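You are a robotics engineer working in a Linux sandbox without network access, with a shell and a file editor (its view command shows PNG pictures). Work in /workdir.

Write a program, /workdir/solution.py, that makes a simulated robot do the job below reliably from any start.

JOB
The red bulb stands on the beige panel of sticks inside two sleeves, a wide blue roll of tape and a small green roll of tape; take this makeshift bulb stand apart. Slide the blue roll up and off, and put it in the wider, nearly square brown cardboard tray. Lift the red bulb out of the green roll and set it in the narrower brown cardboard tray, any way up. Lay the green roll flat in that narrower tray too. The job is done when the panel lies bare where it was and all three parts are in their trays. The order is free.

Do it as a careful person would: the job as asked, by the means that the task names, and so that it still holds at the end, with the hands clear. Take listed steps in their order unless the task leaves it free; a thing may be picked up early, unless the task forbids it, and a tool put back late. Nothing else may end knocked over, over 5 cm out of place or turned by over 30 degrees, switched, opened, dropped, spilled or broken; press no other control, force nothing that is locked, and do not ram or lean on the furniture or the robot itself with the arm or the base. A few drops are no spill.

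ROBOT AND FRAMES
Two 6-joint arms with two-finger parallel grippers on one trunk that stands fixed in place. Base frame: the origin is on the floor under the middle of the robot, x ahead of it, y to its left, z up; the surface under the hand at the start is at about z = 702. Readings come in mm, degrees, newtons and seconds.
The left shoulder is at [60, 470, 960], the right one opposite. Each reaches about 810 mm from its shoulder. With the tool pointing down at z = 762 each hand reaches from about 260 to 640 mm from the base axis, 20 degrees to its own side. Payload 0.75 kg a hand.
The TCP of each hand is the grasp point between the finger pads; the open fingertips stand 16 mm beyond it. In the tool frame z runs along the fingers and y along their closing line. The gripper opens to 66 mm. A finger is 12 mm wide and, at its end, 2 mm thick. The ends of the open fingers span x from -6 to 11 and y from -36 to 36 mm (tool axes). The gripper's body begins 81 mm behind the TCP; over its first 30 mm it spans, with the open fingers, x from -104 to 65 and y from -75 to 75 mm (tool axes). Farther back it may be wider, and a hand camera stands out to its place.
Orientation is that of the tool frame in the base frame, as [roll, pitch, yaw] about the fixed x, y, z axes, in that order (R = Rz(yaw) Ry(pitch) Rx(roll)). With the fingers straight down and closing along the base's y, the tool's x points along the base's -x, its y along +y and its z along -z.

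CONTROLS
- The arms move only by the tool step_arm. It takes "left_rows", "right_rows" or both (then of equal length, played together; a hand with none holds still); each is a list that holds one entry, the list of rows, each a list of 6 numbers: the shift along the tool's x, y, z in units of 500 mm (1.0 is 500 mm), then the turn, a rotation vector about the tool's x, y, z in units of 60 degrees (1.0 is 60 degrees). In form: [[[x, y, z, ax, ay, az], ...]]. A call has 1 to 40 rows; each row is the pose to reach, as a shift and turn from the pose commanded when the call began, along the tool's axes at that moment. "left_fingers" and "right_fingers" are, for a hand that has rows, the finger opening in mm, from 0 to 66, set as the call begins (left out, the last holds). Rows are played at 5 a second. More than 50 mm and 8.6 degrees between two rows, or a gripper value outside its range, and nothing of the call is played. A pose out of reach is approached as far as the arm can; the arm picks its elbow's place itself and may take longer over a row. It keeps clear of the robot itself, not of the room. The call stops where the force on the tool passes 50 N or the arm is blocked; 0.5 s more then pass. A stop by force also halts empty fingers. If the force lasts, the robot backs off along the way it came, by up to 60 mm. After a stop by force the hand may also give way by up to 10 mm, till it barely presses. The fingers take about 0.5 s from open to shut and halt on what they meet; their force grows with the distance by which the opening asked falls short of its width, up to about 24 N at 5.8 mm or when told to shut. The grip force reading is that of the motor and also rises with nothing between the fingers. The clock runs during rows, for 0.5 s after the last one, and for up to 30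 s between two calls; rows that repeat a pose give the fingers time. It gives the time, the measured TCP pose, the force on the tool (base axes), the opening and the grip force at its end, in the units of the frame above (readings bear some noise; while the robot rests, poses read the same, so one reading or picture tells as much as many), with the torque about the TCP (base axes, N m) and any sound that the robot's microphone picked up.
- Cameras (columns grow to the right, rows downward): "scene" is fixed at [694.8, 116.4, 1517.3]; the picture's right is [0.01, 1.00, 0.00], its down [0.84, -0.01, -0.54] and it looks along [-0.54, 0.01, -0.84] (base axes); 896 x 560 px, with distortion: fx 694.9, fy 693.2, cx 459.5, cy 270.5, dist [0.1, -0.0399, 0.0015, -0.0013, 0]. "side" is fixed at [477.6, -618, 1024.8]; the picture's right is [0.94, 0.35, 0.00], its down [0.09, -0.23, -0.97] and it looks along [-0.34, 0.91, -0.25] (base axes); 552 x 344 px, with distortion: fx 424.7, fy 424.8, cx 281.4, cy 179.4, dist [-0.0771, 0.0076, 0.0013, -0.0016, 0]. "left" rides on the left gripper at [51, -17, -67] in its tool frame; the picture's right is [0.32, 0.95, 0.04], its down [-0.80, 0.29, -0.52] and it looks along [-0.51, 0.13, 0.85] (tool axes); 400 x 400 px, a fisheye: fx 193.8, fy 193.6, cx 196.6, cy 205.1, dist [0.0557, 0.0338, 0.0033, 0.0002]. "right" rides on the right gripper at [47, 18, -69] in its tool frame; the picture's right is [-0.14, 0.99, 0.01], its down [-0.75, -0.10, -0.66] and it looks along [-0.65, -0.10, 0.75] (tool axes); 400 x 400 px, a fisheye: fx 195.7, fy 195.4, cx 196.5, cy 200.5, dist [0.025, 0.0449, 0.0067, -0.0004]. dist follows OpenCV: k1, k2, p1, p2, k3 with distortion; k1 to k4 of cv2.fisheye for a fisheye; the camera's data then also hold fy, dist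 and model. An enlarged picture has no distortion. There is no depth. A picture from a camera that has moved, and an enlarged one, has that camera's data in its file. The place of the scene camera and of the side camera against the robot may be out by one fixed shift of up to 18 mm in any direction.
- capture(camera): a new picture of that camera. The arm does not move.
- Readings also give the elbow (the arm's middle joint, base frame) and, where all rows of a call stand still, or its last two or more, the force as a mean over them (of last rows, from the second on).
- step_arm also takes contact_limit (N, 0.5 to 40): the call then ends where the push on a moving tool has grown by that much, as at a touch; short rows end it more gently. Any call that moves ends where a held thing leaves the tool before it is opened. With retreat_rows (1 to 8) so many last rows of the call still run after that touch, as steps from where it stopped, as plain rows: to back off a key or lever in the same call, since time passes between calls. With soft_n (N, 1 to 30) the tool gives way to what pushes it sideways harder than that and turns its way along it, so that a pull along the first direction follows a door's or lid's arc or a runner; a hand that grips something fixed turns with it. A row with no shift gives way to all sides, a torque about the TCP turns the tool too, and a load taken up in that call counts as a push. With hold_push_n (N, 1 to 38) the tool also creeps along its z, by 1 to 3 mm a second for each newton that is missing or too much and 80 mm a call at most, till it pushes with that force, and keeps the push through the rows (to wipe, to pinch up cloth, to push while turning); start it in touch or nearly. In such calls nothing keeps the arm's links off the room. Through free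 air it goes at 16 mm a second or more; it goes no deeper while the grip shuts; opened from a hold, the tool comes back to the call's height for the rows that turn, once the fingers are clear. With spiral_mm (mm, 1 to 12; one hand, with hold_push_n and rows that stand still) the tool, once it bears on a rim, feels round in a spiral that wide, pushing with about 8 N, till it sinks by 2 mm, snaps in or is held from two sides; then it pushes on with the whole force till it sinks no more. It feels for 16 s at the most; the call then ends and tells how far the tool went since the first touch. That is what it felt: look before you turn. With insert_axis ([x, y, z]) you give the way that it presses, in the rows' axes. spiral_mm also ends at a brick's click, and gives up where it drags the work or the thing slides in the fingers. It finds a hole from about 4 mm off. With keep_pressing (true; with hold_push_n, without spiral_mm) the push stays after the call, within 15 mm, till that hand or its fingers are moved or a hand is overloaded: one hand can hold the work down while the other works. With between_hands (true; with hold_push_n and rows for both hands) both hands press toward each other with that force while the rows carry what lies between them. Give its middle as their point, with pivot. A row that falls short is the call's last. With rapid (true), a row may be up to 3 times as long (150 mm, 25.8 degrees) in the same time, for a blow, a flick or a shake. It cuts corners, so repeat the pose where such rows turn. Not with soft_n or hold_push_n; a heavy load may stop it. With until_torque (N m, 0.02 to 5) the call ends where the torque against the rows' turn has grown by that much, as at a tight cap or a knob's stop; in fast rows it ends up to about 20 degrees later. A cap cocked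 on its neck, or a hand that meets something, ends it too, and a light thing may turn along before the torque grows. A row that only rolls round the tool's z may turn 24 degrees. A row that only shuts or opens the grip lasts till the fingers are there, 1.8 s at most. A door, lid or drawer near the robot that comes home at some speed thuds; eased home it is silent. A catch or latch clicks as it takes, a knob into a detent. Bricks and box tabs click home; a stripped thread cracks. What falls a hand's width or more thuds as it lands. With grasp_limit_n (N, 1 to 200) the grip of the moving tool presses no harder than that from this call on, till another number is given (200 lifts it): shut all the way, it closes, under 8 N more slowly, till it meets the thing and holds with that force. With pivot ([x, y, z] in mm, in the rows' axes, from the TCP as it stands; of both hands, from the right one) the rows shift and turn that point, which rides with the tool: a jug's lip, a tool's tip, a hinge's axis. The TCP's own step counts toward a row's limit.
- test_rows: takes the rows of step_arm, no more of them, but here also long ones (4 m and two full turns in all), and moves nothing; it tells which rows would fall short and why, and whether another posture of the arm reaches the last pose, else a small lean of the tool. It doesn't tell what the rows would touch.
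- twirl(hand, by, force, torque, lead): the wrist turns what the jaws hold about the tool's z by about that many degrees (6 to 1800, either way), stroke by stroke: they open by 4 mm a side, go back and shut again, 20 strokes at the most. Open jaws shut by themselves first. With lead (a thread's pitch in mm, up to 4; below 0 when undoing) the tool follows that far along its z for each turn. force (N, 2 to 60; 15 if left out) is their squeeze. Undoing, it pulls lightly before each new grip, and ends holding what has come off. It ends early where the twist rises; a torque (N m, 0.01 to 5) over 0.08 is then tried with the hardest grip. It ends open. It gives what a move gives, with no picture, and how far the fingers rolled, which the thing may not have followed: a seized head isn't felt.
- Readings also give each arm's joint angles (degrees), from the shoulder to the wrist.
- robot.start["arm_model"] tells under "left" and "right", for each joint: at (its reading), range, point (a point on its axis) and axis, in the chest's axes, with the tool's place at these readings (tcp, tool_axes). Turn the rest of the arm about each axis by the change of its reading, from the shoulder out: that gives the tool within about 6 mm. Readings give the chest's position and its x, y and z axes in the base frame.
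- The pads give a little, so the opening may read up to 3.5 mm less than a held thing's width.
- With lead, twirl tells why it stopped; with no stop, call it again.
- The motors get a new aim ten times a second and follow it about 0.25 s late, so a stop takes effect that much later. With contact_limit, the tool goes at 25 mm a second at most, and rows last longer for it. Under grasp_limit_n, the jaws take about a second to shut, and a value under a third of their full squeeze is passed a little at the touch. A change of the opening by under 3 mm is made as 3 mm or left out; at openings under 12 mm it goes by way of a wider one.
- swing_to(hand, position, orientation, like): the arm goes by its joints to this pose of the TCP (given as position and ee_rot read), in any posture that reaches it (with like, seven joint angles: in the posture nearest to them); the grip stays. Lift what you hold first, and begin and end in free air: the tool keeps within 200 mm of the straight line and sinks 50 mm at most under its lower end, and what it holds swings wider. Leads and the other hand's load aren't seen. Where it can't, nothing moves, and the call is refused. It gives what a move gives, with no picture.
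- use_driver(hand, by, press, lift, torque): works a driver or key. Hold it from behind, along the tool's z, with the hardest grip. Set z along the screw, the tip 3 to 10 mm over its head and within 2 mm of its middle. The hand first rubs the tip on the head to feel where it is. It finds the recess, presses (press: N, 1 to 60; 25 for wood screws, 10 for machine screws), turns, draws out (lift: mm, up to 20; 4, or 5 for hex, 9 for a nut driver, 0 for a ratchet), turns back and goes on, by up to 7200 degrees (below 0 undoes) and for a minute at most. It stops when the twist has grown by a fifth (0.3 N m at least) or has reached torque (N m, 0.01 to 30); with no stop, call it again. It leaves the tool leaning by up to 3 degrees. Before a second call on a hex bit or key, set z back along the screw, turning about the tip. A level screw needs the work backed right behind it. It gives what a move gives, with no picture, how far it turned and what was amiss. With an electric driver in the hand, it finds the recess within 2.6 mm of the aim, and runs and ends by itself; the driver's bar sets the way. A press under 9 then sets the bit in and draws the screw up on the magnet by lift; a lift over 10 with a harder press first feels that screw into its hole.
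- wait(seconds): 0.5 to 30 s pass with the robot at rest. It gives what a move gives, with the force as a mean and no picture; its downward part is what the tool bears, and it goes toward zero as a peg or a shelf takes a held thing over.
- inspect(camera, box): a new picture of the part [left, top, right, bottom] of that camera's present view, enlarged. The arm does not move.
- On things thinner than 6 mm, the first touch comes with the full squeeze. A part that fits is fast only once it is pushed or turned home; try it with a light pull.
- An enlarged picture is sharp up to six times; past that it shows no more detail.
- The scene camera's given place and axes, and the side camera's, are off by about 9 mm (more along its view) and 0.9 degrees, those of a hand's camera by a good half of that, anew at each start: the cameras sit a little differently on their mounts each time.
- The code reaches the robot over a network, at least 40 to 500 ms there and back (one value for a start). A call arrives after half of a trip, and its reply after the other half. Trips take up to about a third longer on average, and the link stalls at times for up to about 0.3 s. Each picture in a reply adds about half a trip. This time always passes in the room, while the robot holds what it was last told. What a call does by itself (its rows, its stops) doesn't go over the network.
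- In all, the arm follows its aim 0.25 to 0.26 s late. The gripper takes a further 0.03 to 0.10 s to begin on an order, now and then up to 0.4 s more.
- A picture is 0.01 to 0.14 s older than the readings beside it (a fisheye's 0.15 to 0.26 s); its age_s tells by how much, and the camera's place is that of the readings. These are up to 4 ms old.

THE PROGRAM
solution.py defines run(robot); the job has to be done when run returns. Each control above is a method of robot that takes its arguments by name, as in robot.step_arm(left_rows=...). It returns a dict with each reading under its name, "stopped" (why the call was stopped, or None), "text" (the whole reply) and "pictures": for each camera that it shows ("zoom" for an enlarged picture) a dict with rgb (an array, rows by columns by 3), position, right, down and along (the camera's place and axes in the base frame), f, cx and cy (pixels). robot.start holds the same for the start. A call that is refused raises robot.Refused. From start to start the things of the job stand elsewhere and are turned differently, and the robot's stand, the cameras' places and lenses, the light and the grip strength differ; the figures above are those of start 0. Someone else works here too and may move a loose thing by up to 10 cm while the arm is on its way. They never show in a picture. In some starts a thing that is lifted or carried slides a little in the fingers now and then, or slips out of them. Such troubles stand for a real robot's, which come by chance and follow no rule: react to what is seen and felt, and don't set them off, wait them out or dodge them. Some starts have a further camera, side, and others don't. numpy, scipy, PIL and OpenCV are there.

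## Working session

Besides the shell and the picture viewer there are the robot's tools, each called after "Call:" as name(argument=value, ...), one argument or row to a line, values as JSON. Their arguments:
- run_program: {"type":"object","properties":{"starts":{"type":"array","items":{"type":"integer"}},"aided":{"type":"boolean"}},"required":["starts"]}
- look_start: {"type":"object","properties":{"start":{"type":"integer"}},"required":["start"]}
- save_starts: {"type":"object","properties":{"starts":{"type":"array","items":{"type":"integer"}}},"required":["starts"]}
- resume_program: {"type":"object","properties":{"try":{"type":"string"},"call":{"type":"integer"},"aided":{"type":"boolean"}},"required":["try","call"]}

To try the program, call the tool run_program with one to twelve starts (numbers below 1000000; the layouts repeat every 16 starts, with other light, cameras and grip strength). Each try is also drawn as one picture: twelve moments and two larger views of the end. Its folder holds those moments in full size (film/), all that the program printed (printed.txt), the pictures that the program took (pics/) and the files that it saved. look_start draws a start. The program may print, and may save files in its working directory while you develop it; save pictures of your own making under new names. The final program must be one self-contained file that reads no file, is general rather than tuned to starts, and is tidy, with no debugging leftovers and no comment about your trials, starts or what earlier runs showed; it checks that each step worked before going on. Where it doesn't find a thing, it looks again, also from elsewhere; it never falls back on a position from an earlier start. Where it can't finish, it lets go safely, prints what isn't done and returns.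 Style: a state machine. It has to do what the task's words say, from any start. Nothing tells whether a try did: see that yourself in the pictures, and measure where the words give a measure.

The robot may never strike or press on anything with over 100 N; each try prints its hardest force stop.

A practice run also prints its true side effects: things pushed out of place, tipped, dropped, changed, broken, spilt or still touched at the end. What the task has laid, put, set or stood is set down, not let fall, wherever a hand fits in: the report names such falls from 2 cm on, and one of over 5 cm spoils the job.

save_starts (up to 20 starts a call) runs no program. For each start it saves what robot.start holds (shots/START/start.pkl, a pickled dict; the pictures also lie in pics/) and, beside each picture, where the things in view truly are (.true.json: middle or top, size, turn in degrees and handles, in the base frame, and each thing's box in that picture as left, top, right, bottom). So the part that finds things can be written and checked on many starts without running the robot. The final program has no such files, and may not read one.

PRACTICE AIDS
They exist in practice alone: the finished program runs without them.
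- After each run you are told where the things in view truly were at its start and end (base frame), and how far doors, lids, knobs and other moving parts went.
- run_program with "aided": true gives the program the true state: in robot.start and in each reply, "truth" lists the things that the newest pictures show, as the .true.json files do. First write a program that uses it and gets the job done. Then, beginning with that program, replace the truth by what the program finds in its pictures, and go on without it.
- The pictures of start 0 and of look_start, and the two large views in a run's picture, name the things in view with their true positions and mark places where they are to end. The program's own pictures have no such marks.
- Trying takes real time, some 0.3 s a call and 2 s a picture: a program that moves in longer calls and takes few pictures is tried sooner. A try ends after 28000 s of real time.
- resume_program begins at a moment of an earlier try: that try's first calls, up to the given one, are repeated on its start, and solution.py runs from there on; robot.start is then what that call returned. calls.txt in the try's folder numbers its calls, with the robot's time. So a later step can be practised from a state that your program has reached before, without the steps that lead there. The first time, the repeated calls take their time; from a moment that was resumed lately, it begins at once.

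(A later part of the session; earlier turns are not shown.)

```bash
        to_wall = TIP - origin - axis * (axis @ (TIP - origin))
        return Grip(part, origin, axis, origin + (part.size - part.wall / 2) * unit(to_wall))

    def tray_spots(self, part):
        world, tray = self.world, self.tray_for(part)
        centre, axes, size = tray.frame()
        free = np.maximum(size * (tray.half - tray.WALL) - part.size - 4, 0)

        def spots(along, across):
            return centre + grid(free[0] * np.array(along), free[1] * np.array(across), [size * tray.floor]) @ axes.T

        points = spots(np.linspace(-1, 1, 7 if part is world.blue else 15), np.linspace(-1, 1, 3 if part is world.blue else 5))
        costs = np.zeros(len(points))
        if part is world.bulb and tray.room(world.green.position) < 0:
            bringer = min(self.arms, key=lambda arm: norm(arm.shoulder - world.green.position))
            ends = np.minimum(self.reach_cost(bringer, world.green, spots((-0.85, 0.85), [0])), RELAY_COST)
            costs = np.where((points - centre) @ axes[:, 0] > 0, ends[0], ends[1]) - ends.min()
        return Spots(points, costs)

    def relay_spots(self, arm, part):
        """Places from which the other arm can take the part on to its tray."""
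        taker, tray = self.other(arm), self.tray_for(part)
        points = self.world.bare_spots(55 if part is self.world.bulb else part.size + 3)
        costs = np.full(len(points), RELAY_COST)
        if part is self.world.blue:
            # The wide roll also rests safely with one side on the low rim of its tray.
            rim = tray.position + grid(*[np.arange(-60, 61, 10)] * 2, [tray.height * tray.size + 1])
            rim = rim[tray.room(rim) > 0.45 * part.size]
            points, costs = np.vstack([points, rim]), np.r_[costs, np.full(len(rim), RELAY_COST + 3)]
        if len(points):
            onward = self.reach_cost(taker, part, self.tray_spots(part).points).min()
            costs = costs + np.maximum(self.reach_cost(taker, part, points), onward)
            best = np.argsort(costs + self.reach_cost(arm, part, points))[:30]
            points, costs = points[best], costs[best]
        return Spots(points, costs)

    def placing(self, arm, grip, spots, now, swings=np.arange(-180, 180, 12.0)):
        """The best way to set a held part down on one of the spots: cost and pose."""
        world, part = self.world, grip.part
        leans = np.arange(-45, 46, 1.0)
        tilts = np.degrees(np.arccos(np.clip((attitude(0, leans) @ grip.axis)[:, 2], -1, 1)))
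        if part is world.bulb:
            lean_costs = ((tilts - LYING) / 16) ** 2 + self.lean_cost(part, leans)
            usable = np.flatnonzero((lean_costs < lean_costs.min() + 6) & (leans % 5 == 0))
        else:
            lean_costs, usable = np.zeros(len(leans)), [tilts.argmin()]
        spot, lean, swing = grid(np.flatnonzero(np.isfinite(spots.costs)), usable, swings).T
        if not len(spot):
            return np.inf, None
        spot, lean = spot.astype(int), lean.astype(int)
        axes = attitude(now + swing, leans[lean])
        held = axes @ grip.origin * [1, 1, 0] + (axes @ grip.foot - part.size * (part is world.bulb)) * UP
        poses = Pose(spots.points[spot] - held, now + swing, leans[lean])
        cost = spots.costs[spot] + lean_costs[lean] + np.abs(swing) / 500 + self.posture_cost(arm, poses)

        places, radii = part.balls(grip.axis)
        ok = np.flatnonzero(np.isfinite(cost))
        balls = in_room(poses.position[ok], axes[ok], grip.origin + places)
        balls[..., 2] = spots.points[spot[ok], 2:] + 2
        room = (self.room(balls, [part]) - radii).min(-1)
        on_rim = spots.points[spot[ok], 2] > world.table + 9
        cost[ok] += np.where(on_rim, 0, shortfall(room, 9, 2))
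        if part is world.bulb:
            centre, tray_axes, size = world.narrow.frame()
            along = (balls - centre) @ tray_axes[:, 0]
            left_free = size + (along * np.sign(along[:, :1]) - radii).min(-1)
            cost[ok] += np.where(world.narrow.room(balls[:, 0]) > 0, shortfall(left_free - 2 * world.green.size, 45, 14), 0)
        if part is world.green:
            cost[ok] += shortfall(norm((balls - world.bulb.position)[..., :2]).min(-1) - world.bulb.size, 10, 1)

        ok = np.argsort(cost)[:min(400, np.isfinite(cost).sum())]
        if not len(ok):
            return np.inf, None
        fingers = in_room(poses.position[ok], axes[ok], finger_points(self.width(part) + 8))
        total = (cost[ok] + shortfall(self.room(fingers, [part]).min(-1), 8, 1)
                 + shortfall(self.body_room(arm, poses.position[ok], axes[ok], [part]), 20, 6))
        return total.min(), Pose(*(field[ok[total.argmin()]] for field in poses))

    def grasps(self, arm, part):
        """For each lean and side, the best heading from which the arm can take the part."""
        world = self.world
        lying = part is world.bulb and part.axis[2] < 0.8
        in_blue = [world.green] if part is world.blue and self.nested() else []
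        for lean, side in grid(np.arange(-35, 46, 5), (1,) if part is world.bulb and not lying else (-1, 1)):
            swings = np.arange(-30, 31, 6.0) if lying else np.arange(-180, 180, 6.0)
            headings = swings + (heading_of(part.axis) + 90 - 90 * side if lying else 0)
            poses = self.grasp_pose(part, headings, lean, side)
            cost = self.posture_cost(arm, poses) + self.lean_cost(part, lean) + lying * (swings / 25) ** 2
            if np.isinf(cost.min()):
                continue
            fingers = in_room(poses.position, poses.axes, finger_points(self.opening(part)))
            cost += shortfall(self.room(fingers, [part] + in_blue).min(-1), 8, -1)
            cost += shortfall(self.body_room(arm, poses.position, poses.axes), 20, 6)
            if in_blue:
                gap, wanted = self.slot(headings, side)
                cost += 0.4 * (gap < wanted) - 0.01 * gap
            if np.isfinite(cost.min()):
                yield Route(cost.min(), arm, headings[cost.argmin()], lean, side)

    def route(self, part):
        """The cheapest grasp with which the part can be taken to its tray, or on towards it."""
        best, home = None, self.tray_spots(part)
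        for relay in (False, True):
            for arm in self.arms:
                if relay and best and best.cost < RELAY_COST:
                    break
                spots = self.relay_spots(arm, part) if relay else home
                for route in sorted(self.grasps(arm, part), key=lambda r: r.cost):
                    if best and route.cost + relay * RELAY_COST >= best.cost:
                        break
                    pose = self.grasp_pose(part, *route[2:])
                    cost = route.cost + self.placing(arm, self.grip(part, pose.position, pose.axes), spots, route.heading)[0]
                    if cost < (best.cost if best else np.inf):
                        best = route._replace(cost=cost)
        return best

    def way(self, arm, goal, grip=None):
        """Joint angles of the lowest free way to a pose: up, across and down."""
        start, without = arm.pose, [grip.part] if grip else []
        for height in min(start.position[2], goal.position[2]) + np.arange(0, 200, 8):
            high = [p.moved(max(0, height - p.position[2]) * UP) for p in (start, goal)]
            across = arm.path(*high, 18 if grip else 30)
            if across is None:
                ends = [arm.joints_for(p) for p in high]
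                across = np.linspace(*ends, int(np.abs(ends[1] - ends[0]).max() / 4) + 2)
            positions, axes = arm.true_frame(across)
            points = finger_points(arm.gap)
            radii = np.zeros(len(points))
            if grip:
                places, sizes = grip.part.balls(grip.axis)
                points, radii = np.vstack([points, grip.origin + places]), np.r_[radii, sizes]
            points = in_room(positions, axes, points)
            room = np.minimum(self.room(points, without), points[..., 2] - self.world.table - 4) - radii
            if min(room.min(), self.body_room(arm, positions, axes, without).min()) < 13:
                continue
            legs = [arm.path(start, high[0], 15), across, arm.path(high[1], goal, 15)]
            if all(leg is not None for leg in legs):
                return np.vstack(legs)
        raise Setback("the %s arm finds no free way" % arm.name)
E
cat > src/p5_job.py <<'E'


# ------------------------------------------------------------- state machine

class Job:
    """Each state is a method that returns the next state; None ends the job."""
    MAX_SETBACKS = 14
    MAX_STEPS = 200
    SURVEY = ((430, 230, 160, 0), (410, 90, 215, 0), (320, 20, 110, 0), (470, 330, 180, -10), (500, 40, 135, -25))

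    def __init__(self, robot):
        self.robot, self.world = robot, World()
        self.arms = [Arm(robot, name, self.world.belief) for name in ("left", "right")]
        self.cameras = [FixedCamera(name, self.world.belief) for name in ("scene", "side")
                        if name in robot.start["pictures"]]
        self.planner = Planner(self.world, self.arms)
        self.arm, self.parked, self.trained = self.arms[0], set(), set()
        self.part = self.route = self.grip = self.target = self.spots = None
        self.setbacks = 0

    def run(self):
        state = self.survey
        for step in range(self.MAX_STEPS + 1):
            try:
                state = self.give_up() if step == self.MAX_STEPS else state()
            except (Setback, self.robot.Refused) as trouble:
                print("Setback:", trouble)
                self.setbacks += 1
                state = self.recover if self.setbacks < self.MAX_SETBACKS else self.give_up
            if state is None:
                return

    # --- helpers

    def take(self, camera):
        return View(self.robot.capture(camera=camera.name)["pictures"][camera.name])

    def look(self):
        """Learn from a picture of the working hand. Gives the share that it shows of each thing."""
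        arm, grip, view = self.arm, self.grip, self.take(self.arm)
        seen = self.world.learn(arm, view, grip and grip.part)
        if grip:
            self.put_where_held(0.5)
            seen[grip.part] = self.world.observe_held(grip.part, arm, view)
            self.grip = self.planner.grip(grip.part, *arm.true_frame())
        return seen

    def put_where_held(self, doubt):
        position, axes = self.arm.true_frame()
        part = self.grip.part
        part.put(position + axes @ self.grip.origin, axes @ self.grip.axis, doubt * np.array(part.LOOSE))

    def travel(self, goal):
        self.parked.discard(self.arm)
        self.arm.play(self.planner.way(self.arm, goal, self.grip))

    def park(self, arm):
        if arm not in self.parked:
            place = np.array([330, 0.92 * arm.shoulder[1], max(1020, self.world.table + 220)])
            arm.play(self.planner.way(arm, Pose(place, 180.0, 0.0)))
            self.parked.add(arm)

    def use(self, arm):
        self.park(self.planner.other(arm))
        self.arm = arm

    def view_pose(self, point, height, swing):
        """A pose from which the working hand's camera sees a point of the table past the fingers."""
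        arm = self.arm
        back = heading_of(arm.shoulder - point)
        for short in np.arange(0, 400, 15):
            lean = min(short / 2, 25) if abs(swing) > 90 else 0.0
            position = np.r_[point[:2], self.world.table + height] + (short - 2 * lean) * level(back)
            pose = Pose(position - (25 - lean) * level(back + swing), back + swing, lean)
            if arm.spare(arm.joints_for(pose)) > 5 and self.planner.body_room(arm, pose.position, pose.axes) > 20:
                return pose
        raise Setback("no place to look from")

    def fit_lens(self, arm, views):
        if arm.lens is None:
            arm.lens = place_camera_by_fingers(views, *arm.mount)
        return arm.lens is not None

    def is_home(self, part):
        """Whether the part lies on the floor of its tray, within the walls."""
        tray = self.planner.tray_for(part)
        places, radii = part.balls(part.axis)
        if part is self.world.bulb:
            return (tray.room(part.position + places) > np.r_[radii[0] - 5, np.zeros(len(radii) - 1)]).all()
        over_floor = part.position[2] - tray.position[2] - tray.floor * tray.size
        return tray.room(part.position + places).min() > -2 and over_floor < 4

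    # --- states

    def survey(self):
        """Look over the table until the stand and both trays are found."""
        world, arm, views = self.world, self.arms[0], []
        self.use(arm)
        for x, y, heading, lean in self.SURVEY:
            self.travel(Pose(np.array([x, y, 1020.0]), heading, lean))
            views.append((arm, self.take(arm)))
            if not world.bulb.known:
                if len(views) < 3 or not self.fit_lens(arm, [view for _, view in views]):
                    continue
                fixed = [(camera, self.take(camera)) for camera in self.cameras]
                if not world.find_stand([view for _, view in fixed + views]):
                    continue
                views = fixed + views
            while views:
                world.learn(*views.pop(0))
            if all(thing.known for thing in world.things):
                return self.choose
        raise Setback("not found: " + ", ".join(thing.name for thing in world.things if not thing.known))

    def choose(self):
        """Pick the next part, and the arm and grasp for it."""
        todo = [part for part in self.world.parts if not self.is_home(part)]
        if not todo:
            return self.finish
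        self.part = todo[0]
        self.route = self.planner.route(self.part)
        if self.route is None:
            raise Setback("no way to take the %s to its tray" % self.part.name)
        self.use(self.route.arm)
        return self.approach if self.arm in self.trained else self.train

    def train(self):
        """Look at the part from several sides, so that this arm's errors become known."""
        views = []
        self.arm.set_fingers(OPEN)
        last = np.sign(wrap(self.route.heading - heading_of(self.arm.shoulder - self.part.position))) or 1
        for height, swing in ((190, -60 * last), (130, 20 * last), (150, 130 * last)):
            self.travel(self.view_pose(self.part.position, height, swing))
            views.append(self.take(self.arm))
        if not self.fit_lens(self.arm, views):
            raise Setback("the fingers do not show clearly")
        for view in views:
            self.world.learn(self.arm, view)
        self.trained.add(self.arm)
        return self.choose

    def approach(self):
        """Go over the part and make sure that it is still there."""
        part, planned = self.part, self.part.position
        self.travel(self.planner.grasp_pose(part, *self.route[2:]).moved(60 * UP))
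        self.arm.set_fingers(OPEN)
        if not self.look()[part]:
            raise Setback("the %s is not where it was" % part.name)
        if norm(part.position - planned) > 12:
            return self.choose
        if part is self.world.blue and self.planner.nested():
            gap, wanted = self.planner.slot(self.route.heading, self.route.side)
            if gap < wanted:
                return self.make_room
        return self.grasp

    def make_room(self):
        """Nudge the green roll aside by its hole, so that a finger fits between the rolls."""
        arm, blue, green = self.arm, self.world.blue, self.world.green
        away = self.route.side * level(self.route.heading - 90.0)

        def in_hole():
            return self.planner.grasp_pose(green, *self.route[2:], 8.0, green.size - green.wall / 2)

        arm.set_fingers(0, 10)
        arm.settle(in_hole().moved(22 * UP), 3)
        self.look()
        self.descend(in_hole(), 22)
        shift = blue.position + (blue.hole * blue.size - green.size) * away - green.position
        pushed = in_hole().moved(shift * [1, 1, 0] + (green.hole * green.size - 7) * away)
        arm.settle(pushed, 1.5, 4)
        arm.go(pushed.moved(-6 * away), 4)
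        arm.go(pushed.moved(-6 * away + 35 * UP), 10)
        for roll in (blue, green):
            self.world.belief.fade(roll.slots[3:5], 1.0, 4)
        self.world.belief.mean[green.slots[3:5]] += shift[:2]
        arm.set_fingers(OPEN)
        self.look()
        if self.planner.slot(self.route.heading, self.route.side)[0] < 5:
            raise Setback("no room for a finger between the rolls")
        return self.grasp

    def descend(self, goal, height):
        """Go straight down onto a pose; a finger that lands on something ends the step."""
        for above in (0.65 * height, 0.3 * height, 0):
            self.arm.go(goal.moved(above * UP), 4)
        if self.arm.pose.position[2] > goal.position[2] + 1.5:
            self.arm.go(goal, 4)
        if self.arm.pose.position[2] > goal.position[2] + 3.5:
            raise Setback("the fingers are held up")

    def grasp(self):
        arm, part, planner = self.arm, self.part, self.planner
        planned, clear = part.position, 14 if part is self.world.bulb else planner.full_depth(part) + 6
        arm.settle(planner.exact_grasp(part, self.route).moved((clear + 16) * UP), 4)
        self.look()
        arm.set_fingers(planner.opening(part))
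        for _ in range(2):
            if norm(part.position - planned) > 10:
                return self.choose
            arm.settle(planner.exact_grasp(part, self.route).moved(clear * UP), 1.5)
            if not self.look()[part]:
                raise Setback("the %s is not under the hand" % part.name)
            goal = planner.exact_grasp(part, self.route)
            if norm((arm.pose.position - goal.position)[:2]) < 1.5:
                break
        if norm((arm.pose.position - goal.position)[:2]) > 6:
            return self.choose
        self.descend(goal, clear)
        grip = planner.grip(part, *arm.true_frame())
        arm.set_fingers(0, 14 if part is self.world.bulb else 200)
        if not -6 < arm.gap - planner.width(part) < 6:
            raise Setback("the fingers missed the %s" % part.name)
        centring = grip.foot * [0, 1, 0]
        self.grip = grip._replace(origin=grip.origin - centring, foot=grip.foot - centring)
        return self.lift

    def lift(self):
        """Draw the part straight up, clear of the rolls, and see how it hangs."""
        start = self.arm.pose
        self.arm.go(start.moved(12 * UP), 4)
        self.arm.go(start.moved(38 * UP), 7)
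        for part in self.world.parts:
            self.world.belief.fade(part.slots[3:5], 1.0, 2)
        self.check_hold()
        return self.carry

    def check_hold(self):
        if self.arm.gap < self.planner.width(self.part) - 8:
            raise Setback("the %s has left the fingers" % self.part.name)
        return self.look()

    def carry(self):
        """Take the part over its tray, or over a spot from which the other arm can go on."""
        arm, part, planner = self.arm, self.part, self.planner
        choices = [planner.placing(arm, self.grip, spots, arm.pose.heading)
                   for spots in (planner.tray_spots(part), planner.relay_spots(arm, part))]
        self.relay = choices[1][0] < choices[0][0]
        cost, self.target = choices[int(self.relay)]
        if np.isinf(cost):
            raise Setback("no place within reach for the %s" % part.name)
        self.travel(self.target.moved(40 * UP))
        return self.set_down

    def set_down(self):
        arm, part, planner = self.arm, self.part, self.planner
        tray = planner.tray_for(part)
        for above in (tray.height * tray.size + 6, None):
            if not self.check_hold()[tray] and not self.relay:
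                raise Setback("the %s is not where it was" % tray.name)
            spots = planner.relay_spots(arm, part) if self.relay else planner.tray_spots(part)
            away = norm((spots.points - part.position)[:, :2])
            spots = spots._replace(costs=spots.costs + np.where(away < 20, away / 40, np.inf))
            cost, target = planner.placing(arm, self.grip, spots, self.target.heading, [0.0])
            if np.isinf(cost):
                return self.carry
            if above:
                arm.settle(target.moved(above * UP), 2)
        self.lower(target)
        return self.release

    def lower(self, target):
        """Lower the held part until it bears lightly on what is under it."""
        height = self.arm.pose.position[2] - target.position[2]
        for above in (0.5 * height, 4, -1.5):
            self.arm.go(target.moved(above * UP), 4)

    def release(self):
        arm = self.arm
        self.put_where_held(0.3)
        arm.set_fingers(min(OPEN, arm.gap + 11))
        self.grip = None
        start = arm.pose
        arm.go(start.moved(12 * UP), 4)
        arm.go(start.moved(55 * UP), 10)
        return self.check

    def check(self):
        """See where the part has come to lie."""
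        self.arm.set_fingers(OPEN)
        self.look()
        self.travel(self.view_pose(self.part.position, 125, self.present_swing()))
        if not self.look()[self.part]:
            raise Setback("the %s is not where it was set down" % self.part.name)
        return self.choose

    def present_swing(self):
        pose = self.arm.pose
        return np.clip(wrap(pose.heading - heading_of(self.arm.shoulder - pose.position)), -140, 140)

    def recover(self):
        """Get clear, keep what is still held, and look at everything anew."""
        arm = self.arm
        if not all(thing.known for thing in self.world.things):
            return self.survey
        arm.read(self.robot.wait(seconds=1.0))
        if self.grip and arm.gap < self.planner.width(self.part) - 8:
            self.put_where_held(1.0)
            rest = self.part.size if self.part is self.world.bulb else 0.0
            self.part.put(np.r_[self.part.position[:2], self.world.table + rest + 3], UP, self.part.LOOSE)
            self.grip = None
        if not self.grip:
            arm.set_fingers(min(OPEN, arm.gap + 10))
        arm.go(arm.pose.moved(max(10, self.world.table + 70 - arm.pose.position[2]) * UP), 8)
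        return self.search

    def search(self):
        """Find the part and its tray again, with the fixed cameras and from several sides."""
        for camera in self.cameras:
            self.world.learn(camera, self.take(camera), self.grip and self.part)
        if self.arm.lens is None:
            return self.choose
        if self.grip:
            self.look()
            return self.carry
        self.arm.set_fingers(OPEN)
        for thing in (self.planner.tray_for(self.part), self.part):
            for height, swing in ((160, self.present_swing()), (220, 70), (220, -70)):
                self.travel(self.view_pose(thing.position, height, swing))
                if self.look()[thing] > 0.55:
                    break
        return self.choose

    def finish(self):
        for arm in self.arms:
            self.park(arm)
        print("Done: the panel is bare and all three parts lie in their trays.")

    def give_up(self):
        print("Not done:", ", ".join(part.name for part in self.world.parts if not self.is_home(part)))


def run(robot):
    Job(robot).run()
E
cat > dev/hook.py <<'E'


def run(robot):
    import sys,pickle,time,traceback
    np.set_printoptions(precision=1,suppress=True,linewidth=220)
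    out=sys.stdout; sys.stdout=open('log.txt','w',buffering=1)
    NAMES={'red bulb':'red night bulb','blue roll':'masking tape','green roll':'insulating tape','wide tray':'stick tray','narrow tray':'bulb tray'}
    rec=[]; th={}; fresh=set()
    class Rob:
        Refused=robot.Refused; start=robot.start
        def __getattr__(s,k):
            def f(**kw):
                r=getattr(robot,k)(**kw); rec.append((k,kw,r))
                if k=='capture':
                    fresh.clear()
                    for t in r.get('truth',[]):
                        if 'centre' in t: th[t['name']]=t; fresh.add(t['name'])
                elif k=='step_arm':
                    ex={a:r[a] for a in r if a not in robot.start and 'mean' not in a and 'allow' not in a}
                    if ex: print('   !!',len(rec),str(ex)[:300])
                return r
            return f
    job=Job(Rob()); w=job.world
    def wrapm(cls,name,after=None,before=None):
        f=getattr(cls,name)
        def g(s,*a,**k):
            if before: before(s,*a)
            r=f(s,*a,**k)
            if after: after(s,r,*a)
            return r
        g.__name__=name; setattr(cls,name,g)
    def terr(t):
        T=th.get(NAMES[t.name])
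        if not T or NAMES[t.name] not in fresh: return '@%s'%t.position
        c=t.position+(t.axis*t.height*t.size/2 if t is not w.bulb else -t.axis*.585*t.size)
        return 'e%s t%.0f/%d'%(c-T['centre'],np.degrees(np.arccos(min(1,t.axis[2]))),T['tilt'])
    for n in 'survey choose train approach make_room grasp lift carry set_down release check recover search review finish give_up'.split():
        if hasattr(Job,n): wrapm(Job,n,before=lambda s,n=n:print('#',n,'call',len(rec),'cpu %.0f'%time.process_time()))
    wrapm(World,'learn',after=lambda s,r,cam,*a:print('  see',len(rec),cam.name,' '.join('%s %.1f %s'%(t.name[:2],v,terr(t)) for t,v in r.items() if v)))
    wrapm(World,'observe_held',after=lambda s,r,p,*a:print('  held %.1f'%r,terr(p),'grip',job.grip.origin,'->',job.planner.grip(p,*job.arm.true_frame()).origin,'tilt %.0f'%np.degrees(np.arccos(min(1,p.axis[2])))))
    wrapm(Planner,'route',after=lambda s,r,p:print('  route',p.name,r and (round(float(r.cost),2),r.arm.name,np.array(r[2:]))))
    wrapm(Job,'carry',after=lambda s,r:print('  target',s.relay,s.target.position,np.array(s.target[1:])))
    last=lambda:[r for k,_,r in rec if k!='capture'][-1]
    wrapm(Arm,'go',after=lambda s,r,g,*a:print('    go',len(rec),'h %.1f'%(g.position[2]-w.table),'err',s.pose.position-g.position,'F',last()[s.name+'_force'],'gap',s.gap))
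    wrapm(Job,'travel',after=lambda s,r,g:print('    travel',len(rec),g.position,np.array(g[1:]),'err',s.arm.pose.position-g.position,'q',s.arm.joints.round()))
    wrapm(Arm,'set_fingers',after=lambda s,r,*a:print('    fingers',np.array(a),s.gap,last()[s.name+'_gripper_force']))
    try: job.run()
    except Exception: print('CRASH',traceback.format_exc())
    print('end',[(t.name,t.position,round(float(t.size),1)) for t in w.things],'table %.1f'%w.table)
    pickle.dump((robot.start,rec),open('rec.pkl','wb')); sys.stdout.close(); sys.stdout=out
    print(' | '.join(l.strip()[:70] for l in open('log.txt') if l.startswith(('Setback','Done','Not done','CRASH')))[:400])
E
cat > dev/build.sh <<'E'
cd /workdir; cat src/p*.py > solution.py; [ "$1" = final ] || cat dev/hook.py >> solution.py; python3 -m py_compile solution.py
E
sh dev/build.sh
cat > dev/t3.py <<'E'
import sys; sys.path.insert(0,'dev')
from t1 import *
exec(open('src/p4_plan.py').read()); maps=[]
for s in map(int,sys.argv[1:]):
    d=pickle.load(open(f'shots/{s}/start.pkl','rb'))
    w=World(); rob=types.SimpleNamespace(start=d); A=[Arm(rob,h,w.belief) for h in('left','right')]; cams=[FixedCamera(k,w.belief) for k in('scene','side')]+A
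    V=[View(d['pictures'][c.name]) for c in cams]
    for a,v in zip(A,V[2:]): a.lens=place_camera_by_fingers([v],*a.mount)
    ok=w.find_stand(V)
    for c,v in zip(cams,V):
        if getattr(c,'lens',1) is not None: w.learn(c,v)
    P=Planner(w,A); o='%d %s '%(s,all(t.known for t in w.things)); t0=time.time(); maps.append(np.uint8(np.minimum(w.bare,2)*120))
    for part in w.parts:
        for k in range(2):
            r=P.route(part)
            if not r: o+='| NONE '; break
            g=P.grasp_pose(part,*r[2:]); grip=P.grip(part,g.position,g.axes)
            ch=[P.placing(r.arm,grip,sp,r.heading) for sp in(P.tray_spots(part),P.relay_spots(r.arm,part))]; rel=int(ch[1][0]<ch[0][0]); t=ch[rel][1]
            part.put(t.position+t.axes@grip.origin,t.axes@grip.axis,[1]*6)
            o+='| %s %s %.1f lean %d>%d %s'%(part.name[:3],r.arm.name[0],r.cost,r.lean,t.lean,'RELAY%s'%(part.position-w.table*UP).round() if rel else '')
            if not rel: break
    print(o,'%.0fs'%(time.time()-t0))
if len(maps)==16: cv2.imwrite('pics/z.png',np.vstack([np.hstack(maps[i:i+4]) for i in range(0,16,4)]))
E
python3 dev/t3.py $(seq 0 15)
```

```text
0 True | red r 2.2 lean 45>-25 | blu l 0.8 lean 15>15 | gre l 0.0 lean 0>0  2s
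1 True | red r 1.4 lean 40>-30 | blu r 0.9 lean 20>20 | gre l 1.1 lean 15>15  3s
2 True | red l 1.7 lean 40>-30 | blu l 3.7 lean 35>35 | gre l 0.0 lean 0>0  2s
3 True | red r 1.5 lean 45>-25 | blu r 1.6 lean 20>20 | gre r 2.2 lean 20>20  3s
4 True | red l 4.6 lean 45>-30 RELAY[360. 110.  24.]| red l 3.6 lean 0>0 RELAY[360. 110.  24.]| blu r 2.0 lean 20>19 | gre l 3.5 lean 0>0 RELAY[330.  35.  -0.]| gre l 3.5 lean 0>0 RELAY[330.  35.   0.] 10s
5 True | red l 2.0 lean 45>-30 | blu l 1.4 lean 20>20 | gre l 0.1 lean -5>-5  2s
6 True | red l 1.7 lean 40>-30 | blu l 2.1 lean 25>25 | gre l 0.2 lean 0>0  2s
7 True | red r 1.3 lean 45>-25 | blu r 2.1 lean 30>29 | gre l 0.5 lean 10>10  2s
8 True | red r 1.5 lean 45>-25 | blu r 1.3 lean 20>20 | gre l 0.0 lean 5>5  3s
9 True | red l 1.3 lean 45>-25 | blu l 0.4 lean 5>5 | gre l 0.0 lean 0>0  2s
10 True | red l 1.4 lean 45>-25 | blu l 1.1 lean 20>20 | gre l 0.3 lean -5>-5  2s
11 True | red r 1.9 lean 40>-30 | blu l 0.5 lean 5>5 | gre l 2.4 lean 20>20  3s
12 True | red l 2.0 lean 40>-30 | blu l 11.2 lean 25>25 RELAY[541.  -9.  14.]| blu r 2.3 lean 25>25 | gre l 0.2 lean 10>10  3s
13 True | red l 3.3 lean -30>40 | blu l 4.3 lean -15>-15 RELAY[420.   5.  -0.]| blu r 0.3 lean 15>15 | gre l 4.0 lean 10>10 RELAY[390. -10.  -0.]| gre r 0.0 lean 5>5  4s
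14 True | red l 1.8 lean 40>-35 | blu l 0.8 lean 15>15 | gre l 0.2 lean -5>-5  2s
15 True | red l 1.6 lean 45>-25 | blu l 0.2 lean 5>5 | gre l 0.3 lean 10>10  2s
```

View /workdir/pics/z.png

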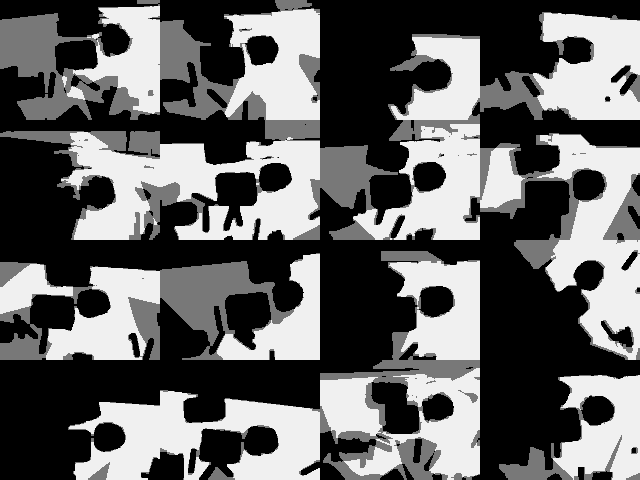

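```bash
cd /workdir && ls && wc -l src/*.py dev/* && cat src/p1_vision.py
```

```text
__pycache__
dev
pics
runs
shots
solution.py
src
start0
tab.py
  233 src/p1_vision.py
  387 src/p2_world.py
  171 src/p3_arm.py
  256 src/p4_plan.py
  334 src/p5_job.py
   41 dev/an1.py
   19 dev/an2.py
   13 dev/an3.py
   50 dev/an4.py
   27 dev/base0.py
    1 dev/build.sh
    6 dev/ed.py
   51 dev/hook.py
   14 dev/kin0.py
   22 dev/t1.py
   45 dev/t2.py
   23 dev/t3.py
   56 dev/vis0.py
 1749 total
"""Take the makeshift bulb stand apart and put its three parts into their trays.

A Kalman filter holds the places of the things together with the errors of the
arms and cameras; every picture refines it through the things' coloured outlines.
A state machine (class Job) moves one part after the other: bulb, blue roll, green
roll. Where no single arm reaches both a part and its tray, the part is set down on
a free piece of the table for the other arm. Units are mm and degrees.
"""
from collections import namedtuple

import cv2
import numpy as np
from scipy.linalg import block_diag
from scipy.ndimage import map_coordinates
from scipy.optimize import least_squares
from scipy.spatial.transform import Rotation

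UP = np.array([0.0, 0.0, 1.0])
OPEN = 66.0                               # widest opening of the fingers
TIP = np.array([4.0, 0.0, 16.0])          # middle between the fingertips, tool frame
WORK_ZONE = np.array([[150.0, -600.0, 600.0], [850.0, 600.0, 980.0]])


# ------------------------------------------------------------------ geometry

def norm(v):
    return np.linalg.norm(v, axis=-1)


def unit(v):
    return v / (norm(v)[..., None] + 1e-12)


def wrap(angle):
    return (angle + 180.0) % 360.0 - 180.0


def turn(vector):
    return Rotation.from_rotvec(vector, degrees=True).as_matrix()


def tilts_towards(axis):
    """The level turn that takes the upright to this axis."""
    return unit(np.cross(UP, axis))[:2] * np.degrees(np.arccos(np.clip(axis[2], -1, 1)))


def level(heading):
    """Level unit vector(s) of the given heading(s)."""
    h = np.radians(heading)
    return np.stack([np.cos(h), np.sin(h), np.zeros_like(h)], -1)


def heading_of(v):
    return np.degrees(np.arctan2(v[..., 1], v[..., 0]))


def attitude(heading, lean):
    """Tool axes. The hand camera is on the side of `heading`, the fingers close level,
    and they point towards `heading` by the angle `lean` from straight down."""
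    heading, lean = np.broadcast_arrays(heading, np.radians(lean))
    ahead, c, s = level(heading), np.cos(lean)[..., None], np.sin(lean)[..., None]
    return np.stack([c * ahead + s * UP, level(heading - 90.0), s * ahead - c * UP], -1)


def grid(*axes):
    """All combinations of the given values, one to a row."""
    return np.stack(np.meshgrid(*axes, indexing="ij"), -1).reshape(-1, len(axes)).astype(float)


def finger_corners(gap, side, heights):
    """Corners of a finger's cross-sections at these heights over its tip, tool frame."""
    return np.array([[x, side * (gap / 2 + y), TIP[2] - h] for h in heights
                     for x in (-0.85 - 0.35 * h, 8.8 + 0.2 * h)
                     for y in (0.1 + 0.09 * h, 2.4 + 0.42 * h)])


def prism_distance(outline, height):
    """Signed distance to a prism, from the distances to its outline and over its top."""
    outside = np.hypot(np.maximum(outline, 0), np.maximum(height, 0))
    return outside + np.minimum(np.maximum(outline, height), 0)


def cut(origin, rays, z):
    """Where rays meet a level plane."""
    return origin[:2] + rays[:, :2] * ((z - origin[2]) / np.minimum(rays[:, 2:], -1e-3))


# -------------------------------------------------------------------- vision

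def sample(image, pixels):
    return map_coordinates(image, [pixels[..., 1], pixels[..., 0]], order=1)


class View:
    """One picture: its lens, its colour masks and their outlines."""

    def __init__(self, picture):
        self.position = np.array(picture["position"], float)
        u, _, vt = np.linalg.svd(np.column_stack([picture[k] for k in ("right", "down", "along")]))
        self.axes = u @ vt
        self.focal = np.array([picture["f"], picture.get("fy", picture["f"])], float)
        self.centre = np.array([picture["cx"], picture["cy"]], float)
        self.dist = np.array(picture.get("dist", np.zeros(5)), float)
        self.fisheye = picture.get("model") == "fisheye"

        image = cv2.GaussianBlur(np.asarray(picture["rgb"], np.float32), (0, 0), 0.8)
        pixels = image[::4, ::4].reshape(-1, 3)
        dimmest = pixels.min(1)
        white = np.median(pixels[dimmest >= np.percentile(dimmest, 85)], 0)
        image /= np.maximum(white, 1).astype(np.float32)
        red, green, blue = cv2.split(image)
        hue, sat, value = cv2.split(cv2.cvtColor(image, cv2.COLOR_RGB2HSV))
        self.grey = image.mean(2)
        self.tones = {"red": red - green, "blue": blue - red, "green": green - red, "brown": red - blue}
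        self.masks = {
            "red": ((hue < 14) | (hue > 340)) & (sat > 0.5) & (value > 0.18),
            "blue": (hue > 208) & (hue < 238) & (sat > 0.42) & (value > 0.14),
            "green": (hue > 95) & (hue < 168) & (sat > 0.3) & (sat * value > 0.04),
            "brown": (hue > 15) & (hue < 52) & (sat > 0.22) & (sat < 0.8) & (sat * value > 0.06),
            "white": (sat < 0.18) & (value > 0.42),
        }

    def _radius(self, angle):
        """Distance from the picture's centre, in focal lengths, of a ray at this angle."""
        if self.fisheye:
            return angle * np.polyval(np.r_[self.dist[::-1], 1], angle ** 2)
        r = np.tan(angle)
        return r * np.polyval(np.r_[self.dist[[4, 1, 0]], 1], r ** 2)

    def _skew(self, xy):
        """Tangential part of the distortion."""
        if self.fisheye:
            return 0.0
        p = self.dist[[3, 2]]
        return 2 * xy * (xy @ p)[..., None] + (xy ** 2).sum(-1, keepdims=True) * p

    @property
    def _widest(self):
        return 1.5 if self.fisheye else 0.87

    def rays(self, pixels):
        """Unit rays in the camera's frame."""
        xy = (pixels - self.centre) / self.focal
        xy = xy - self._skew(xy)
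        angles = np.linspace(0, self._widest, 400)
        angle = np.interp(norm(xy), self._radius(angles), angles)[..., None]
        return np.concatenate([unit(xy) * np.sin(angle), np.cos(angle)], -1)

    def pixels(self, points):
        """Pixels of points given in the camera's frame."""
        angle = np.minimum(np.arctan2(norm(points[..., :2]), points[..., 2]), self._widest)
        xy = unit(points[..., :2]) * self._radius(angle)[..., None]
        return (xy + self._skew(xy)) * self.focal + self.centre

    def contours(self, colour, mode=cv2.RETR_LIST):
        mask = cv2.morphologyEx(self.masks[colour].astype(np.uint8), cv2.MORPH_OPEN, np.ones((3, 3)))
        found = cv2.findContours(mask, mode, cv2.CHAIN_APPROX_NONE)[0]
        return mask, [c[:, 0] for c in found if cv2.contourArea(c) > 30]

    def outline(self, colour):
        """Rays through the edges of a colour, and rays one pixel outside of these."""
        mask, contours = self.contours(colour)
        points = np.vstack(contours + [np.zeros((0, 2), int)])[::2]
        points = points[((points > 3) & (points < np.array(mask.shape[::-1]) - 4)).all(1)]
        slopes = np.gradient(cv2.GaussianBlur(mask.astype(np.float32), (0, 0), 1.5))
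        outward = -unit(np.stack(slopes[::-1], -1)[points[:, 1], points[:, 0]])
        steps = np.arange(-2.5, 3.6, 0.25)
        profile = sample(self.tones[colour], points[:, None] + steps[:, None] * outward[:, None])
        profile = np.maximum.accumulate(np.maximum(profile, 0)[:, ::-1], 1)
        share = (profile - profile[:, :1]) / (profile[:, -1:] - profile[:, :1] + 1e-6)
        shift = steps[0] + 0.25 * (np.clip((share - 0.3) / 0.4, 0, 1).sum(1, keepdims=True) - 0.5)
        edges = points + (shift + 0.38) * outward      # blur eats into a colour by a third of a pixel
        return self.rays(edges), self.rays(edges + outward)

    def evidence(self, colour):
        """+1 where the colour shows, -1 where something that would lie under it shows."""
        below = self.masks["white"] | (self.masks["brown"] & (colour != "brown"))
        return self.masks[colour].astype(np.float32) - below

    def red_spots_on_blue(self):
        """Round red spots with blue around them: (ray, sine of the apparent radius)."""
        spots = []
        for contour in self.contours("red", cv2.RETR_EXTERNAL)[1]:
            (u, v), r = cv2.minEnclosingCircle(contour)
            area = cv2.contourArea(contour)
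            around = self.masks["blue"][max(0, int(v - 4 * r)):int(v + 4 * r),
                                        max(0, int(u - 4 * r)):int(u + 4 * r)]
            if area > 0.55 * np.pi * r * r and around.sum() > 0.7 * area:
                ray = self.rays(np.array([u, v]))
                spots.append((ray, np.percentile(norm(np.cross(self.rays(contour), ray)), 75)))
        return spots


def place_camera_by_fingers(views, position, axes):
    """A hand camera's true place in the tool frame, from the outline of the open fingers
    in several views. None if the fingers do not stand out."""
    view, grey = views[0], np.max([v.grey for v in views], 0)

    def silhouette(origin):
        points, ahead = [], []
        for side in (-1, 1):
            corners = finger_corners(OPEN, side, (0, 36))
            seen = (corners - origin) @ axes
            hull = cv2.convexHull((seen[:, :2] / seen[:, 2:]).astype(np.float32), returnPoints=False)[:, 0]
            for i, j in zip(hull, np.roll(hull, -1)):
                edge = corners[j] - corners[i]
                if min(i, j) < 4 and norm(edge) > 4:
                    points.append(corners[i] + np.linspace(0.15, 0.85, 8)[:, None] * edge)
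                    ahead.append(points[-1] + 0.01 * edge)
        points = np.vstack(points)
        along = unit(project(np.vstack(ahead), origin) - project(points, origin))
        return points, along[:, ::-1] * [1, -1]

    def project(points, origin):
        return view.pixels((points - origin) @ axes)

    points, outward = silhouette(position)
    places = position + grid(*[np.arange(-19.5, 20, 1.5)] * 3)
    pixels, clipped = project(points, places[:, None]), np.clip(grey, 0.2, 0.6)
    contrast = sample(clipped, pixels + 2.5 * outward) - sample(clipped, pixels - 2.5 * outward)
    position = places[contrast.mean(1).argmax()]
    steps = np.arange(-4, 4.1, 0.25)
    for _ in range(3):
        points, outward = silhouette(position)
        pixels = project(points, position)
        profile = sample(grey, pixels[:, None] + steps[:, None] * outward[:, None])
        rise = np.maximum(np.diff(profile), 0) ** 2
        edges = pixels + outward * (rise @ (steps[1:] - 0.125) / (rise.sum(1) + 1e-9))[:, None]
        clear = profile[:, -1] - profile.min(1) > 0.3
        fit = least_squares(lambda o: clear * ((project(points, o) - edges) * outward).sum(1),
                            position, loss="cauchy", f_scale=0.5)
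        position = fit.x
    return position if clear.mean() > 0.7 and fit.fun.std() < 1.3 else None
```

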